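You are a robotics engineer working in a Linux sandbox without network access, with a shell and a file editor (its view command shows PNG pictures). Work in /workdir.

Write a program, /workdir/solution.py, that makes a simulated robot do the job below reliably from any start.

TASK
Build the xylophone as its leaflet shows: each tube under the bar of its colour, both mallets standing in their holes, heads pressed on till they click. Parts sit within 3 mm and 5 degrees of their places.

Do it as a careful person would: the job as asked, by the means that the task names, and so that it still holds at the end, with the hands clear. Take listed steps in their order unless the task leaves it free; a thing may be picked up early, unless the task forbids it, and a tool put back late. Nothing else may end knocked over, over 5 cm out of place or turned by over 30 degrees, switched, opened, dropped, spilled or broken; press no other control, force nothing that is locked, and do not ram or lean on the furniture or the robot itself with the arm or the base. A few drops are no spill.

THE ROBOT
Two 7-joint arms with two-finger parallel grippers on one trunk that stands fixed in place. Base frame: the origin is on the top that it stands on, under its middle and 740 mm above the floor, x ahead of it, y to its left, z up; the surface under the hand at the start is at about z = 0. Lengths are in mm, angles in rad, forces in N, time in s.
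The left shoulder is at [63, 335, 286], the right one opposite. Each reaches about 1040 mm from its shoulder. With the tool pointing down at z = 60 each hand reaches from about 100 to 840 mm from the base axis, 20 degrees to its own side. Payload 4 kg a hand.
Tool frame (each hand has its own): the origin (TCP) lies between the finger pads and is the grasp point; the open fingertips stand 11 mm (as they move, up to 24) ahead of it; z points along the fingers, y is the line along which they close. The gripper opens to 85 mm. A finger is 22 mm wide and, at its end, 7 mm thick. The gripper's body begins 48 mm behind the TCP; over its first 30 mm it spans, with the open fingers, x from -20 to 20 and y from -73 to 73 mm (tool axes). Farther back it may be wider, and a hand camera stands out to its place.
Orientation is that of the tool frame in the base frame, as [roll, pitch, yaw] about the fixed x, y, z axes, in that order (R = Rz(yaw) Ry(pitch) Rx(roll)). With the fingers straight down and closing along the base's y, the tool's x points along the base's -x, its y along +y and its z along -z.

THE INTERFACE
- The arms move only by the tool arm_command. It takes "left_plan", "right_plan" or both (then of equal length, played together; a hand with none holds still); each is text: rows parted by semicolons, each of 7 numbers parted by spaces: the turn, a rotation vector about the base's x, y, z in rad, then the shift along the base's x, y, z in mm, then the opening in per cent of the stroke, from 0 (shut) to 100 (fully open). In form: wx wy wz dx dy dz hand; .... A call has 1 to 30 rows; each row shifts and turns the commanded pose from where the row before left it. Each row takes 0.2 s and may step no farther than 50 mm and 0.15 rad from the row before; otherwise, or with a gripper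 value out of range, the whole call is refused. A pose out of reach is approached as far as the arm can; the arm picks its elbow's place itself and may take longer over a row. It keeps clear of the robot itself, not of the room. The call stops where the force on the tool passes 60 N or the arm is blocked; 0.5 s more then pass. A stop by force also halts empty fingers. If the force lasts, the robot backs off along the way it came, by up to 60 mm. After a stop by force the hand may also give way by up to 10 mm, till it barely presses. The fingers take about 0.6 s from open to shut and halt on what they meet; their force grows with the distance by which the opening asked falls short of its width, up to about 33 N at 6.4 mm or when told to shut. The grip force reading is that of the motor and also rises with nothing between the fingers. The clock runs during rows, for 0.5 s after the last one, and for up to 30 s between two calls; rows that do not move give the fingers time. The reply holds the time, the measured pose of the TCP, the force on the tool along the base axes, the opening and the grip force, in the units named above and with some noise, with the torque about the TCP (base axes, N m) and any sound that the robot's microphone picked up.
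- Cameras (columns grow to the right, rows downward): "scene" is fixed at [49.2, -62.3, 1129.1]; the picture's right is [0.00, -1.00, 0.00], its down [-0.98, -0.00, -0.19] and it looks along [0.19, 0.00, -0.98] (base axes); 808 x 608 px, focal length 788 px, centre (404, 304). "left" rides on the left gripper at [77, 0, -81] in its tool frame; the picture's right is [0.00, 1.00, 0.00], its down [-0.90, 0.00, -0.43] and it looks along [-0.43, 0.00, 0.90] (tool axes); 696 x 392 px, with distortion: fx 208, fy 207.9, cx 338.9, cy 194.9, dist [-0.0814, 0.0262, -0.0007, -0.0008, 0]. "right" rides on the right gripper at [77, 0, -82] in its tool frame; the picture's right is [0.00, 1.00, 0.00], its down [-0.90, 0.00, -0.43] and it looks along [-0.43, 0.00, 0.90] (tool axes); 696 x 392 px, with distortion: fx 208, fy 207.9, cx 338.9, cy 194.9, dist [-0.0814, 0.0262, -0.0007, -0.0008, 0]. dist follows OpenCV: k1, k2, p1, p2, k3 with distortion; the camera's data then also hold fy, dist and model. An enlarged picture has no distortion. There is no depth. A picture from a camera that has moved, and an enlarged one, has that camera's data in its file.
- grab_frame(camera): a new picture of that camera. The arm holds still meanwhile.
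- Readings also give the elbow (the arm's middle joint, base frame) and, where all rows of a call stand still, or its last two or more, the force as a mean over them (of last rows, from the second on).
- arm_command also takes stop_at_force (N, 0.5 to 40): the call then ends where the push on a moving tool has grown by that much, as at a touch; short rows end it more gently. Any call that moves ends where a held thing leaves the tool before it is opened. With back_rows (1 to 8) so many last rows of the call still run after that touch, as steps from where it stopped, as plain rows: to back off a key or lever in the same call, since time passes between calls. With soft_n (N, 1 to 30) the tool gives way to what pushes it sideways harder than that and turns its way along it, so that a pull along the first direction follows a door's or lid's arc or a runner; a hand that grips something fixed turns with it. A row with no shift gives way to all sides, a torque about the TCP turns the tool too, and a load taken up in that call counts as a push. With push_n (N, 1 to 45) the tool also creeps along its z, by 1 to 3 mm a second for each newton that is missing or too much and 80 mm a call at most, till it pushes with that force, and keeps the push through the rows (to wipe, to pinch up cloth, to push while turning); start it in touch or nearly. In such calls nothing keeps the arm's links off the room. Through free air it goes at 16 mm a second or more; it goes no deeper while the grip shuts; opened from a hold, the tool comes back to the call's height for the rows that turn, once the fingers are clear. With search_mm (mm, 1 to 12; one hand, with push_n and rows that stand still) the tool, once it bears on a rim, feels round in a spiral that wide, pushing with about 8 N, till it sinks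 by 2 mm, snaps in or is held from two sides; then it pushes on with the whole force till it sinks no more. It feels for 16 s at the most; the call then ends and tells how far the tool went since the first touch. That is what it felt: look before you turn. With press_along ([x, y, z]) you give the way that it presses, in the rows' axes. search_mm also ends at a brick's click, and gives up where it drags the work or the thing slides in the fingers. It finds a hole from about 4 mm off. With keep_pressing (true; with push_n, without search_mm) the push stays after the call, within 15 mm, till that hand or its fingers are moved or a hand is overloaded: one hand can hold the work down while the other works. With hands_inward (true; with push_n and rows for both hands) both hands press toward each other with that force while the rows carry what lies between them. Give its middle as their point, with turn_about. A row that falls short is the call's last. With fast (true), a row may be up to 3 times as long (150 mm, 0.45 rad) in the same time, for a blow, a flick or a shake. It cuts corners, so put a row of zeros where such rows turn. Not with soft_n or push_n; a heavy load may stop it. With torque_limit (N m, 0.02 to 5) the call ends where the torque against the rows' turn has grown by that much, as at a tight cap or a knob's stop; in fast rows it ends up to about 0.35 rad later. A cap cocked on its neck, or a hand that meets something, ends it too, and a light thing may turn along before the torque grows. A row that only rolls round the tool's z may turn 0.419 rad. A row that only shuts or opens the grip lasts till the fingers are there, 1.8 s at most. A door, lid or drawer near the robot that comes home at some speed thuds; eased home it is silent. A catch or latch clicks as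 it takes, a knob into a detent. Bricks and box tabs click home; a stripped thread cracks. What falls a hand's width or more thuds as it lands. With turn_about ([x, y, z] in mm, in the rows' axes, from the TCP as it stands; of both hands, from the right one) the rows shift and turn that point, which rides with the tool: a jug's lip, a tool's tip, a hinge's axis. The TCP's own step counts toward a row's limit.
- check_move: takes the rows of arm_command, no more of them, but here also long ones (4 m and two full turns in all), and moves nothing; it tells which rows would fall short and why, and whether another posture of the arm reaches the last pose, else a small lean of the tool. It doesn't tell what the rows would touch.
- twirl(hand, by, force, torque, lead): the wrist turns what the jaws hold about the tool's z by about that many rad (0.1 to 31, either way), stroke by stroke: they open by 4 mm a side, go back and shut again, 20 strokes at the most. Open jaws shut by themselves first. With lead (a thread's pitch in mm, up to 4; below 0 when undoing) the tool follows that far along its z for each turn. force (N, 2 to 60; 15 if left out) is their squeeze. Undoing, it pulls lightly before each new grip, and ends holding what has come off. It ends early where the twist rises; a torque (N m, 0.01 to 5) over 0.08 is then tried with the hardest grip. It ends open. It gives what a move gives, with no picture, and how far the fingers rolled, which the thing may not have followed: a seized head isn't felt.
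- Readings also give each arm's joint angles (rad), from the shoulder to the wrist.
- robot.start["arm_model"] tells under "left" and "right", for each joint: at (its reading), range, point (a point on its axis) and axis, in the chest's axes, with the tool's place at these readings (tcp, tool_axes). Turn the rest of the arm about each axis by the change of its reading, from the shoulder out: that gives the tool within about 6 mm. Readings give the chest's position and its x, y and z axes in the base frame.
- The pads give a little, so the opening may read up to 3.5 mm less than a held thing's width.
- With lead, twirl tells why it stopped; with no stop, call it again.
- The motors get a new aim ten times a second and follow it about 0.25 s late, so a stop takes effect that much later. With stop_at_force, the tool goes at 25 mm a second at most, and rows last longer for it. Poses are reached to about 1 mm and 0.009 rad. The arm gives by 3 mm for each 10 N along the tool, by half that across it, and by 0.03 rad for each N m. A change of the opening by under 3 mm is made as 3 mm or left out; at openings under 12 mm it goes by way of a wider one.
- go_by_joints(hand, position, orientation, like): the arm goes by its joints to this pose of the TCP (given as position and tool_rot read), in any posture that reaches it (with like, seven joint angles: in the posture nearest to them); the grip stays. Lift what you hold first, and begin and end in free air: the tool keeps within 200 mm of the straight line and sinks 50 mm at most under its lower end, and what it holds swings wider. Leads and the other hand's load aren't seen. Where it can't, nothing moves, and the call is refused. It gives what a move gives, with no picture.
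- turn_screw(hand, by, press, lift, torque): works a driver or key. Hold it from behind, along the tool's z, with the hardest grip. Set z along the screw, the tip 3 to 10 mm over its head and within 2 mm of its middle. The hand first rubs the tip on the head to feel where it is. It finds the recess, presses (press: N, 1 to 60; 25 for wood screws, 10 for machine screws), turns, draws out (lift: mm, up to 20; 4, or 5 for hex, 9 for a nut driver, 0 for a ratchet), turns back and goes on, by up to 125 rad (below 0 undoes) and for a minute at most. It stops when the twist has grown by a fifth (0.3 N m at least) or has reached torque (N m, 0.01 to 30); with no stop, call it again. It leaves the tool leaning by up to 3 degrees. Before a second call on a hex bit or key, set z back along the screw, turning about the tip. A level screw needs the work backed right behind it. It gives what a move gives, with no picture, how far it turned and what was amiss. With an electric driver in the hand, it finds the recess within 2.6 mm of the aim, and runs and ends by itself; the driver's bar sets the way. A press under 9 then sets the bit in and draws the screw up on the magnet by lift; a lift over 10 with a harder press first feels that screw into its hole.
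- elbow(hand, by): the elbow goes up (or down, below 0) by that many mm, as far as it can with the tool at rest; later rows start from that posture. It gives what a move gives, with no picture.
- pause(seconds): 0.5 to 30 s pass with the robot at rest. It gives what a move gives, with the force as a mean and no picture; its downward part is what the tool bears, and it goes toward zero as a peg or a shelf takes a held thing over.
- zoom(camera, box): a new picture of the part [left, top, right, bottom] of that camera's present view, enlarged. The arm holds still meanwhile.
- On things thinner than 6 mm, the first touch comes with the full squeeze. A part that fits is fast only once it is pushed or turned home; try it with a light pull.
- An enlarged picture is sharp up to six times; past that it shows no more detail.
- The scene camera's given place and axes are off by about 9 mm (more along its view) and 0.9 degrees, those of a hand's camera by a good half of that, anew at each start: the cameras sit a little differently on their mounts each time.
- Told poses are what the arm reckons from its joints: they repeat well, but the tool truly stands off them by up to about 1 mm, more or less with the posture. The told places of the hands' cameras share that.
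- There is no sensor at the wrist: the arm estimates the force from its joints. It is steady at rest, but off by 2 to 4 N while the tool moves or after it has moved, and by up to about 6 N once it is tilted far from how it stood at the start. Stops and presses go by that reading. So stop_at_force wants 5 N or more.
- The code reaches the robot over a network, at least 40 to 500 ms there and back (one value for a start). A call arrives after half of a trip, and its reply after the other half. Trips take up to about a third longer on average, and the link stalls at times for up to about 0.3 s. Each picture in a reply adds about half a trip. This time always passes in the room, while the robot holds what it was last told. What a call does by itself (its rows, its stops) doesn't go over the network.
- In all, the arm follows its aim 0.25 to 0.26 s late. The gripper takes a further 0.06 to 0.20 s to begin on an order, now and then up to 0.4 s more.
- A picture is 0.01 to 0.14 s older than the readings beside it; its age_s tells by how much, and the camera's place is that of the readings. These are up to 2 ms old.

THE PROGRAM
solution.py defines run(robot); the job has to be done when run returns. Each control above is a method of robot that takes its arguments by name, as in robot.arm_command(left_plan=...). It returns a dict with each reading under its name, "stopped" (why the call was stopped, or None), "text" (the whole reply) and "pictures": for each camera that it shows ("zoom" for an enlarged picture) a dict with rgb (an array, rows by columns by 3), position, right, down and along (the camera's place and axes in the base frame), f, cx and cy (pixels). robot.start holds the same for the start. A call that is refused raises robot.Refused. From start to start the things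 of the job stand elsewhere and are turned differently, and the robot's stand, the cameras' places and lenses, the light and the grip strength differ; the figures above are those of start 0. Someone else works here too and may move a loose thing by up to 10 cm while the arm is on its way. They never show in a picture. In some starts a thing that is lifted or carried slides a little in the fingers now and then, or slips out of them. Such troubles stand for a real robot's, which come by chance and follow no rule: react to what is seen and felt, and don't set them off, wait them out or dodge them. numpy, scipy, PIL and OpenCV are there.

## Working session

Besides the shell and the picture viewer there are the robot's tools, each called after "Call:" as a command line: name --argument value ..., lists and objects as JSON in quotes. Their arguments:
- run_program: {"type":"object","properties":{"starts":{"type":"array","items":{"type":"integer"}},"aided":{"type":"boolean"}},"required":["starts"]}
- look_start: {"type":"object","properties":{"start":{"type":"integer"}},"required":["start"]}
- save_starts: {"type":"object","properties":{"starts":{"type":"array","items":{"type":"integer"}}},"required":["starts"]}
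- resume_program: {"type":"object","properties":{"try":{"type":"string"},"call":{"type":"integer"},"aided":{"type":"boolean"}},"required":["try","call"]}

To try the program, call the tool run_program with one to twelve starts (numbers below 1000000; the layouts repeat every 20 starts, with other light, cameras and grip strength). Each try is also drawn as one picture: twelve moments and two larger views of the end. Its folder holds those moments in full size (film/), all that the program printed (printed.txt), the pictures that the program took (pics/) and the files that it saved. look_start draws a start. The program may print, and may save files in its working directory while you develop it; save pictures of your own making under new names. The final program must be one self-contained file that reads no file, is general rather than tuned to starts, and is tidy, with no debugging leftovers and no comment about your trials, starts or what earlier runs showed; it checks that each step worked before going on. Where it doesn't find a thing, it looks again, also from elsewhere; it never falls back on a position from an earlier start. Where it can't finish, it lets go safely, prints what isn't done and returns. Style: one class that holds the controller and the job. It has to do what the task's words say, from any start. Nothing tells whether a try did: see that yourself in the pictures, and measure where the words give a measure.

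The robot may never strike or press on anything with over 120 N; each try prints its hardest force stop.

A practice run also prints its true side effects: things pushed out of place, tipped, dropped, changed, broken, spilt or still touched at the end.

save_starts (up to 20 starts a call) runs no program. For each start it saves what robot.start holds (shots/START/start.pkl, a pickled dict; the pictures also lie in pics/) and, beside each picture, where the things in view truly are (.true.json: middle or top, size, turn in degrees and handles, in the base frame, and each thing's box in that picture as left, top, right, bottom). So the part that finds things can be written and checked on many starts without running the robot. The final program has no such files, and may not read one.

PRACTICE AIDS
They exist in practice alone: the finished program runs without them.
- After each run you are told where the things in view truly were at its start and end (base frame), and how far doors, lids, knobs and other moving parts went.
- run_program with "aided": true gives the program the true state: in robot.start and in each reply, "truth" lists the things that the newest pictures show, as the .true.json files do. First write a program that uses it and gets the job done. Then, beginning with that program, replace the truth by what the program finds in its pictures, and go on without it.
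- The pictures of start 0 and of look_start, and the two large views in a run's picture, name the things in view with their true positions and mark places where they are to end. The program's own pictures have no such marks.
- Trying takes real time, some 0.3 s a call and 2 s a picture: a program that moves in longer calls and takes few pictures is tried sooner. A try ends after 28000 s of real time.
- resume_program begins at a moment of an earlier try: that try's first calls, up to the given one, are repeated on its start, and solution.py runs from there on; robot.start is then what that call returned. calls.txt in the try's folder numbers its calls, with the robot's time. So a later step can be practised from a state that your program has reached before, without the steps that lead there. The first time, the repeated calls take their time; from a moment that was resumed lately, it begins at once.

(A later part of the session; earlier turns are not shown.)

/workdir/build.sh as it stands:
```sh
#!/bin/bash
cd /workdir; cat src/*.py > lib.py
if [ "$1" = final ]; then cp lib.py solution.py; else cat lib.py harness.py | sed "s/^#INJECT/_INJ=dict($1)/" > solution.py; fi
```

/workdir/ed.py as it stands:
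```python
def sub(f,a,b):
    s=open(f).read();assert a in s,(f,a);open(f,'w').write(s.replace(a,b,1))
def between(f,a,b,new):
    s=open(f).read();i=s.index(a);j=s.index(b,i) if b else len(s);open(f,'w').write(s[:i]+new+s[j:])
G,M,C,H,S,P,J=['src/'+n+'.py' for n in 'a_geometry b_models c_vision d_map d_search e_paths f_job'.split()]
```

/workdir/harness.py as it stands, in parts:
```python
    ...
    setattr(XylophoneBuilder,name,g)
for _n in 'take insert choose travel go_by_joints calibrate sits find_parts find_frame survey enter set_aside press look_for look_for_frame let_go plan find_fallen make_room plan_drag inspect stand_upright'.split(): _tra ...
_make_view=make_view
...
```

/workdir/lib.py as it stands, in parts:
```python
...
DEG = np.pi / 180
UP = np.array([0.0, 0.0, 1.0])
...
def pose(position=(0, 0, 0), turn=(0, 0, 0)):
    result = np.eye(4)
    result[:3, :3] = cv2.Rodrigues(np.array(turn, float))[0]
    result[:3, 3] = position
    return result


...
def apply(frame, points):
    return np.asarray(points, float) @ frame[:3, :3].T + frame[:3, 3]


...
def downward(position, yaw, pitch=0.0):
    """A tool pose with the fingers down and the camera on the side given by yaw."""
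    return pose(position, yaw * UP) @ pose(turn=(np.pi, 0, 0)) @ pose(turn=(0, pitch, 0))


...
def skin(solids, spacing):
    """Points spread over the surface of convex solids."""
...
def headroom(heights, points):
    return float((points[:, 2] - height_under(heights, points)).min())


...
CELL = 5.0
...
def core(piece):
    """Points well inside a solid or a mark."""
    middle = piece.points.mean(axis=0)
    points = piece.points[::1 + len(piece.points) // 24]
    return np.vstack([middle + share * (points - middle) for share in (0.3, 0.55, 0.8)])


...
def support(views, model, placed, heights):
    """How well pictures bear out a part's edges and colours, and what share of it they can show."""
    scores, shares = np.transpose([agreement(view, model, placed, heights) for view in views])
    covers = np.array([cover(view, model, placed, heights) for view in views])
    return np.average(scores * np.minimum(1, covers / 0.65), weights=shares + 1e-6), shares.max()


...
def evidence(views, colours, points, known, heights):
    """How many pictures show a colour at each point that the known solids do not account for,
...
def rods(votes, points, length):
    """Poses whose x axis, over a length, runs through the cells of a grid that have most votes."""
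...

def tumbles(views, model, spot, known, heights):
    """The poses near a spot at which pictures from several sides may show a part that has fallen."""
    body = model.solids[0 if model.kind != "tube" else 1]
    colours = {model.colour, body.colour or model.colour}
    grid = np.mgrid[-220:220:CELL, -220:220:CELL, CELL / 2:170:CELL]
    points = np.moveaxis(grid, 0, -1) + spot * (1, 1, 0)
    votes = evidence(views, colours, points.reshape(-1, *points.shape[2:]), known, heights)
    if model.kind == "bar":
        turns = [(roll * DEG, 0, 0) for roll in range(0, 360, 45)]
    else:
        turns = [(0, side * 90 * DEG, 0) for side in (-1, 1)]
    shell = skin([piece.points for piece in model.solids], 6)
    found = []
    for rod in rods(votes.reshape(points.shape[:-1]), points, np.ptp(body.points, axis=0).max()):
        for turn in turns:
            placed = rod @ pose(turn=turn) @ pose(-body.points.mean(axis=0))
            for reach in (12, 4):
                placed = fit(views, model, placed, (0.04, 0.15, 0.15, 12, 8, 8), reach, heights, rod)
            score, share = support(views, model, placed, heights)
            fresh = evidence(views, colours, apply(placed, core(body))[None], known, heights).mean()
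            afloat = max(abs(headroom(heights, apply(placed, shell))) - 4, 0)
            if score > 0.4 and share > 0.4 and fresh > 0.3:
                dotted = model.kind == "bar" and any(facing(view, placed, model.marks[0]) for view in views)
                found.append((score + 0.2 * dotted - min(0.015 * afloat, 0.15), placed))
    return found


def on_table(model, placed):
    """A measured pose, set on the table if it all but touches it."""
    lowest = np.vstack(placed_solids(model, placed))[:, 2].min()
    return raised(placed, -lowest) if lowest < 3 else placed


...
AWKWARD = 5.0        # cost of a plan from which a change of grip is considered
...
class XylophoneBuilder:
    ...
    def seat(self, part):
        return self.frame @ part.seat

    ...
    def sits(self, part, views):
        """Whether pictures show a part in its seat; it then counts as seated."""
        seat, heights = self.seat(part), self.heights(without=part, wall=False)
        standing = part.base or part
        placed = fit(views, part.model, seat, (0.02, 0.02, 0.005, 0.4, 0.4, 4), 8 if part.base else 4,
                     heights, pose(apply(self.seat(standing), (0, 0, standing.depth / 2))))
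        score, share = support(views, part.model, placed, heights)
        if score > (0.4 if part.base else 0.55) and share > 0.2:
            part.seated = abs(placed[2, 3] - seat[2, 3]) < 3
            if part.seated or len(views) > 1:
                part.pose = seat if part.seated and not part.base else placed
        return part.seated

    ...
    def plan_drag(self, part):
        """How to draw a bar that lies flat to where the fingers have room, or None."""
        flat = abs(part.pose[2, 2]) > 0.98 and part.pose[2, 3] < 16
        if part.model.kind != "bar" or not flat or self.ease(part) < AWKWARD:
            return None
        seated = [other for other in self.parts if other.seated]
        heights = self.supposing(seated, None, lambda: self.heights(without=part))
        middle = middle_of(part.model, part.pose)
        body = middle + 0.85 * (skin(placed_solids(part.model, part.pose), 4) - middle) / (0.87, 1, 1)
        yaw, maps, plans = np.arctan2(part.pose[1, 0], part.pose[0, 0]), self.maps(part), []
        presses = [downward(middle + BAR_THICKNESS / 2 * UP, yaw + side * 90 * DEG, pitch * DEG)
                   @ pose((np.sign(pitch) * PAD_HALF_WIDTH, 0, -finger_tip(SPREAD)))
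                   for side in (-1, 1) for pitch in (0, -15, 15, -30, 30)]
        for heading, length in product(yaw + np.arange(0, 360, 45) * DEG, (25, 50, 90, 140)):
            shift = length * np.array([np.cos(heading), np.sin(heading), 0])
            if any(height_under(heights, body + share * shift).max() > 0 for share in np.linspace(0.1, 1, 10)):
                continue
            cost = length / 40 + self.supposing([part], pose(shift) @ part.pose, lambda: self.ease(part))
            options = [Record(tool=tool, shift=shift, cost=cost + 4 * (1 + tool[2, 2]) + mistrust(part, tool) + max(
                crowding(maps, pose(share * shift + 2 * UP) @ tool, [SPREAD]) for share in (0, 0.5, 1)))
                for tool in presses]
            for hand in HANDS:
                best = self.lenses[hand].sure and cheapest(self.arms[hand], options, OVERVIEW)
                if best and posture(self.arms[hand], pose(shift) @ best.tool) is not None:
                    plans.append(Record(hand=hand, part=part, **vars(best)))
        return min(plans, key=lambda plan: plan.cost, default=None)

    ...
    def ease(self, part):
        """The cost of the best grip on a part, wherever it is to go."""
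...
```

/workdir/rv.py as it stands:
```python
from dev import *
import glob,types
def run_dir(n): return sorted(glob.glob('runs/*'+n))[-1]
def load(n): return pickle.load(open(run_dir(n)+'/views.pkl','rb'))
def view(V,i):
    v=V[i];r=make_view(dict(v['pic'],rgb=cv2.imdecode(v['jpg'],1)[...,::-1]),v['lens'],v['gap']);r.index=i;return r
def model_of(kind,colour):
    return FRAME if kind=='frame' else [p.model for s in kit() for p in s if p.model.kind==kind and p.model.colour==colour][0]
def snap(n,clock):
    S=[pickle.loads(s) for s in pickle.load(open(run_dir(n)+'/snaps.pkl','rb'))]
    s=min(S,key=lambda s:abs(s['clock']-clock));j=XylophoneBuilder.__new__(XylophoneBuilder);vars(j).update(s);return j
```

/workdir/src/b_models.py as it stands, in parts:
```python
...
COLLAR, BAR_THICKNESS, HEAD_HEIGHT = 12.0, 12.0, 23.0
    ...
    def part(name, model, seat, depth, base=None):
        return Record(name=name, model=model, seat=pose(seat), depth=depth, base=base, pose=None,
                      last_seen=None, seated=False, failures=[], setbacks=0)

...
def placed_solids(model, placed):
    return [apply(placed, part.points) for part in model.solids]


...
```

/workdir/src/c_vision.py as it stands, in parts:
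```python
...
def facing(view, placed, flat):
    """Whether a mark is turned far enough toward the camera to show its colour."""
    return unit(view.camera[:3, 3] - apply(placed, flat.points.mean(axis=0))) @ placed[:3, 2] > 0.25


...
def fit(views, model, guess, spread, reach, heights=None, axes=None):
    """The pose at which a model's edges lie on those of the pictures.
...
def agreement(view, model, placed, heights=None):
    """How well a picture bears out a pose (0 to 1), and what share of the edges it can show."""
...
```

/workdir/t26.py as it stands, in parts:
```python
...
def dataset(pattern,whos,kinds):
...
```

View /workdir/v/a.jpg

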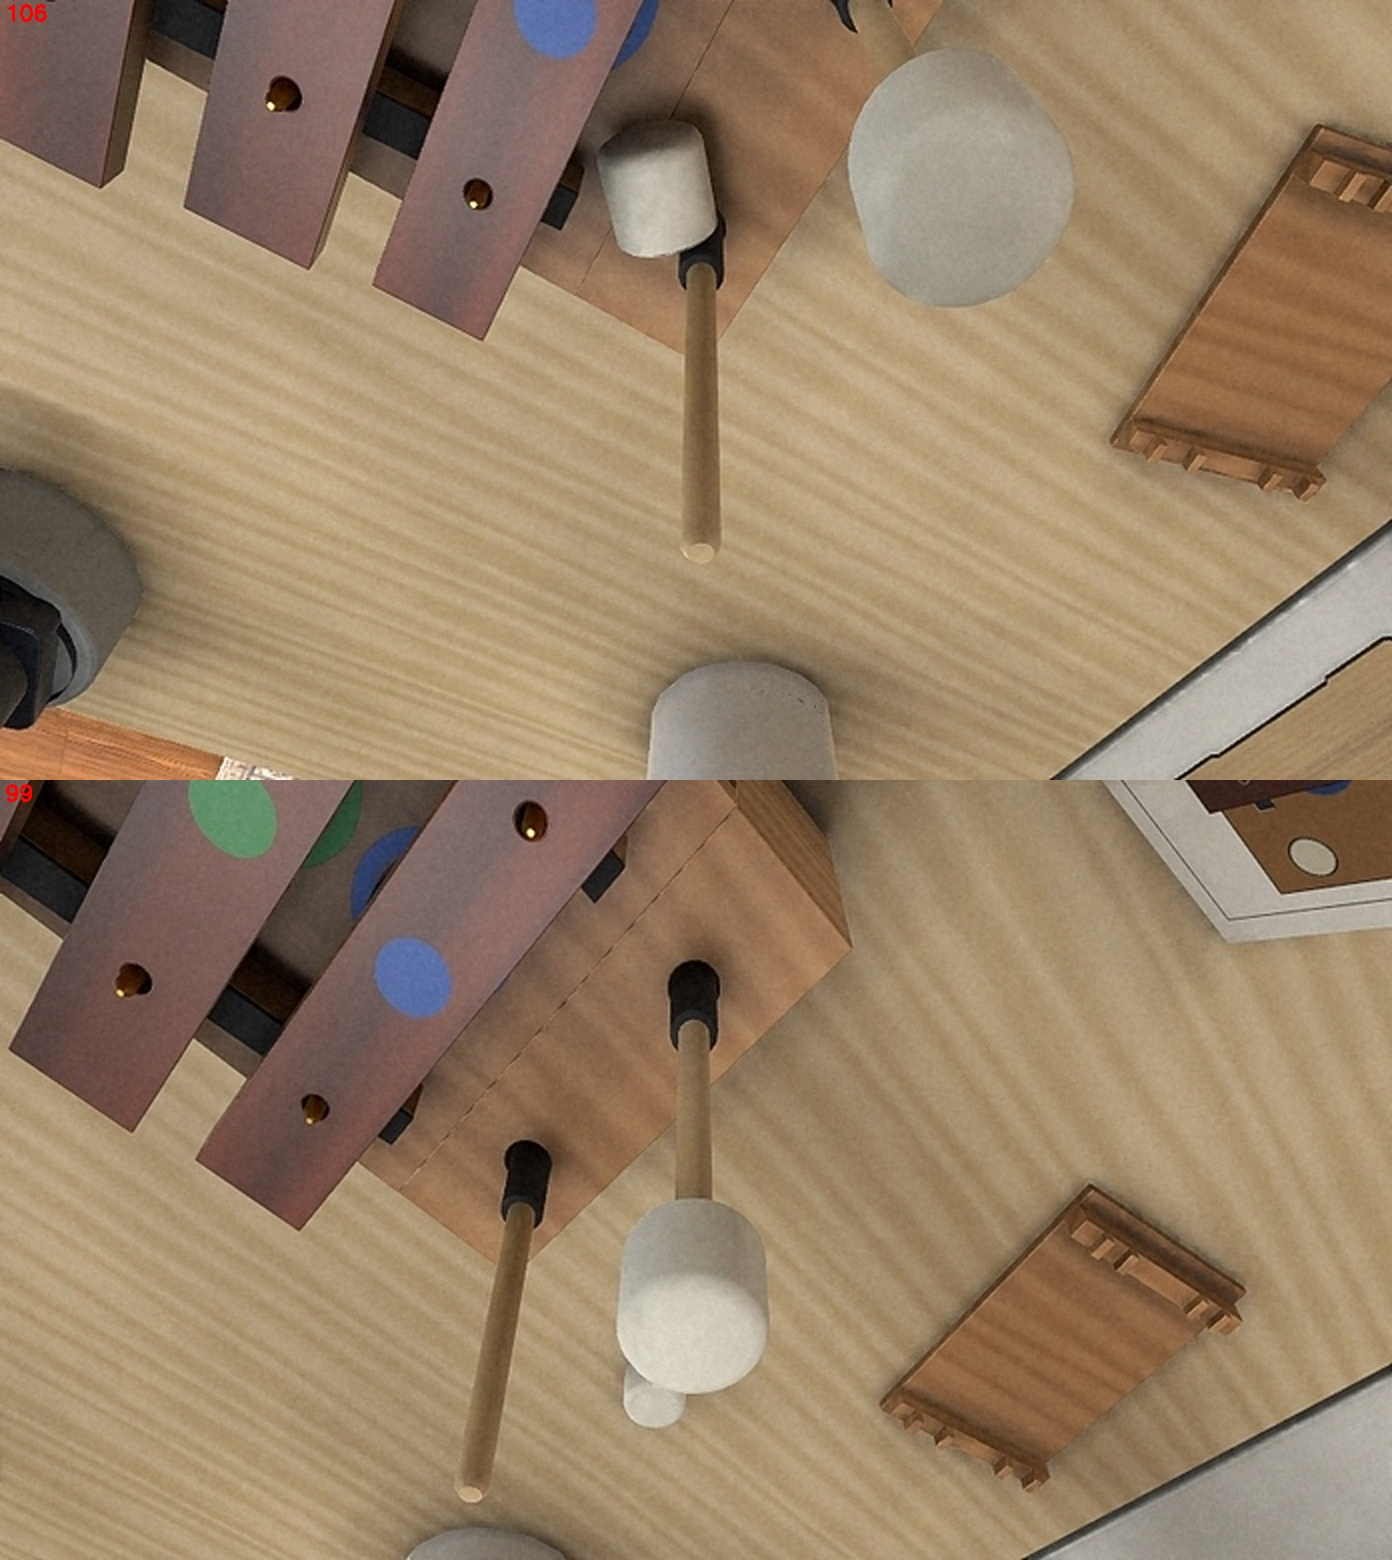

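```bash
cd /workdir && cat > p6.py <<'EOF'
from ed import *
between(S,"def tumbles(","def on_table",'''def tumble_guesses(model, body, rod):
    """The poses to try for a part whose main body lies about a rod, or about its middle if it is short."""
    if model.kind == "bar":
        options = [rod @ pose(turn=(roll * DEG, 0, 0)) for roll in range(0, 360, 45)]
    elif model.kind == "stick":
        options = [rod @ pose(turn=(0, side * 90 * DEG, 0)) for side in (-1, 1)]
    else:
        ways = [(0, 0), (0, 180), *product(range(0, 360, 30), (90,))]
        options = [pose(rod[:3, 3], yaw * DEG * UP) @ pose(turn=(0, slope * DEG, 0)) for yaw, slope in ways]
    return [option @ pose(-body.points.mean(axis=0)) for option in options]


def marking(views, model, placed):
    """How far the pictures speak for or against the mark that tells which way up a part is."""
    flat = Record(kind="mark", solids=[], marks=model.marks[:1])
    scores = [agreement(view, flat, placed) for view in views if flat.marks and facing(view, placed, flat.marks[0])]
    return max((score - 0.35 for score, share in scores if share > 0.5), default=0)


def tumbles(views, model, spot, known, heights):
    """The poses near a spot at which pictures from several sides may show a part that has fallen."""
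    body = model.solids[0 if model.kind != "tube" else 1]
    colours = {model.colour, body.colour or model.colour}
    grid = np.mgrid[-220:220:CELL, -220:220:CELL, CELL / 2:170:CELL]
    points = np.moveaxis(grid, 0, -1) + spot * (1, 1, 0)
    votes = evidence(views, colours, points.reshape(-1, *points.shape[2:]), known, heights)
    votes = np.where(points[..., 0] > 0, votes.reshape(points.shape[:-1]), -1)
    shell = skin([piece.points for piece in model.solids], 6)
    found = []
    for rod in rods(votes, points, np.ptp(body.points, axis=0).max()):
        for placed in tumble_guesses(model, body, rod):
            spread = (0.04, 0.15, 0.15, 12, 8, 8) if model.kind in ("bar", "stick") else (0.2, 0.2, 0.2, 8, 8, 8)
            for reach in (12, 4):
                placed = fit(views, model, placed, spread, reach, heights, rod)
            score, share = support(views, model, placed, heights)
            fresh = evidence(views, colours, apply(placed, core(body))[None], known, heights).mean()
            afloat = abs(headroom(heights, apply(placed, shell)))
            if score > 0.4 and share > 0.4 and fresh > 0.3 and afloat < 25:
                found.append((score + 0.35 * marking(views, model, placed) - 0.015 * np.clip(afloat - 4, 0, 10),
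                              placed))
    return found


''')
# --- dragging a bar that stands on its narrow side too
between(J,'''        flat = abs(part.pose[2, 2]) > 0.98''','''        seated = [other for other in self.parts if other.seated]
        heights = self.supposing''','''        top = np.vstack(placed_solids(part.model, part.pose))[:, 2].max()
        if part.model.kind != "bar" or top > part.model.width + 3 or self.ease(part) < AWKWARD:
            return None
''')
sub(J,"downward(middle + BAR_THICKNESS / 2 * UP, yaw","downward((*middle[:2], top), yaw")
sub(J,"How to draw a bar that lies flat to","How to draw a bar that lies on the table to")
EOF
python p6.py && ./build.sh && cat > t28.py <<'EOF'
from t26 import *
r=[]
for name,V,f,model,top,t in dataset(['015_*','016_*','017_*'],('stand_upright',),['head']):
    v=view(V,f[0]);seat=f[4]
    p=fit([v],model,seat,(.02,.02,.005,.4,.4,4),8,None,pose(seat[:3,3]-(0,0,170-13.5-22.5)))
    s=support([v],model,p,None);r.append((*(apply(p,(0,0,11.5))-t[1]),*(apply(f[5],(0,0,11.5))-t[1])[:2],p[2,3]-seat[2,3],*s))
r=np.array(r);print(len(r));print(r.mean(0).round(2),r.std(0).round(2),r.min(0).round(2),r.max(0).round(2),sep='\n')
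EOF
(python t28.py > o1.txt 2>&1 & python t23.py 017_start201 017_start219 > o2.txt 2>&1; wait); cat o1.txt; cut -c1-190 o2.txt
```

```text
37
[0.69 0.03 0.91 0.31 0.   0.91 0.87 1.  ]
[0.52 0.9  0.58 0.52 0.77 0.58 0.06 0.  ]
[-0.65 -1.98 -0.56 -0.87 -1.49 -0.56  0.75  1.  ]
[1.5  2.13 2.14 1.49 2.03 2.14 0.95 1.  ]
201 blue tube 17 [ 248. -200.]  | [ 228. -326.   15.] yaw -159 pitch -87 tilt 87 [np.float64(0.98), np.float64(0.83), np.float64(0.82), np.float64(0.72)] TRUE None 6s
201 blue tube 45 [ 222. -327.]  | [ 215. -299.   15.] yaw -163 pitch -82 tilt 98 [np.float64(0.88), np.float64(0.86), np.float64(0.84), np.float64(0.84)] TRUE None 10s
201 blue tube 48 [ 223. -328.]  | [ 227. -325.   17.] yaw -160 pitch -82 tilt 82 [np.float64(0.99), np.float64(0.99), np.float64(0.88), np.float64(0.85)] TRUE None 6s
201 blue tube 51 [ 224. -327.]  | [ 227. -325.   17.] yaw -150 pitch -82 tilt 82 [np.float64(1.0), np.float64(0.8), np.float64(0.72), np.float64(0.7)] TRUE None 8s
201 blue tube 57 [ 208. -285.]  | [ 220. -330.   15.] yaw -188 pitch -85 tilt 86 [np.float64(1.17), np.float64(1.16), np.float64(1.13), np.float64(1.11)] TRUE None 6s
201 red bar 69 [324.  74.]  | [294.  52.  73.] yaw -50 pitch 42 tilt 126 [np.float64(0.55), np.float64(0.53), np.float64(0.49), np.float64(0.48)] TRUE [294.0, 51.0, 71.0] 112.0 133 5s
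201 blue bar 103 [381. -73.]  | [381. -54. 108.] yaw -269 pitch -1 tilt 89 [np.float64(0.75), np.float64(0.75), np.float64(0.75), np.float64(0.75)] TRUE [380.0, -55.0, 108.0] 24.0 90 7s
219 orange bar 52 [339.  75.]  | [470.  78.  67.] yaw -259 pitch 43 tilt 137 [np.float64(0.79), np.float64(0.78), np.float64(0.76), np.float64(0.68)] TRUE [471.0, 77.0, 67.0] -87.0 136 6s
219 orange bar 62 [378.  52.]  | [377.  53. 102.] yaw -89 pitch -0 tilt 179 [np.float64(0.7), np.float64(0.7), np.float64(0.7), np.float64(0.7)] TRUE [377.0, 52.0, 100.0] -90.0 180 6s
```

```bash
cd /workdir && python - <<'EOF'
from ed import *
sub(S,"            for reach in (12, 4):\n                placed = fit(views, model, placed, spread","            for reach in (12, 5, 3):\n                placed = fit(views, model, placed, spread")
sub(J,"abs(placed[2, 3] - seat[2, 3]) < 3\n","abs(placed[2, 3] - seat[2, 3]) < 3.5\n")
EOF
sed -i 's/inspect stand_upright/review stand_upright/' harness.py; ./build.sh "tube=(1,.2),head=(1,.6),stick=(1,.35)" && python t23.py 017_start201 | cut -c1-190
```

```text
201 blue tube 17 [ 248. -200.]  | [ 227. -325.   15.] yaw -147 pitch -86 tilt 86 [np.float64(0.99), np.float64(0.89), np.float64(0.88), np.float64(0.87)] TRUE None 11s
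201 blue tube 45 [ 222. -327.]  | [ 215. -299.   15.] yaw -164 pitch -81 tilt 99 [np.float64(0.86), np.float64(0.84), np.float64(0.83), np.float64(0.83)] TRUE None 9s
201 blue tube 48 [ 223. -328.]  | [ 227. -325.   18.] yaw -153 pitch -81 tilt 81 [np.float64(1.0), np.float64(0.98), np.float64(0.84), np.float64(0.83)] TRUE None 11s
201 blue tube 51 [ 224. -327.]  | [ 227. -325.   18.] yaw -143 pitch -81 tilt 81 [np.float64(1.0), np.float64(1.0), np.float64(1.0), np.float64(1.0)] TRUE None 12s
201 blue tube 57 [ 208. -285.]  | [ 220. -330.   15.] yaw -196 pitch -84 tilt 85 [np.float64(1.13), np.float64(1.13), np.float64(1.13), np.float64(1.09)] TRUE None 9s
201 red bar 69 [324.  74.]  | [294.  52.  72.] yaw -51 pitch 41 tilt 129 [np.float64(0.6), np.float64(0.57), np.float64(0.56), np.float64(0.5)] TRUE [294.0, 51.0, 71.0] 112.0 133 9s
201 blue bar 103 [381. -73.]  | [381. -54. 108.] yaw -269 pitch -1 tilt 89 [np.float64(0.75), np.float64(0.75), np.float64(0.74), np.float64(0.74)] TRUE [380.0, -55.0, 108.0] 24.0 90 11s
```

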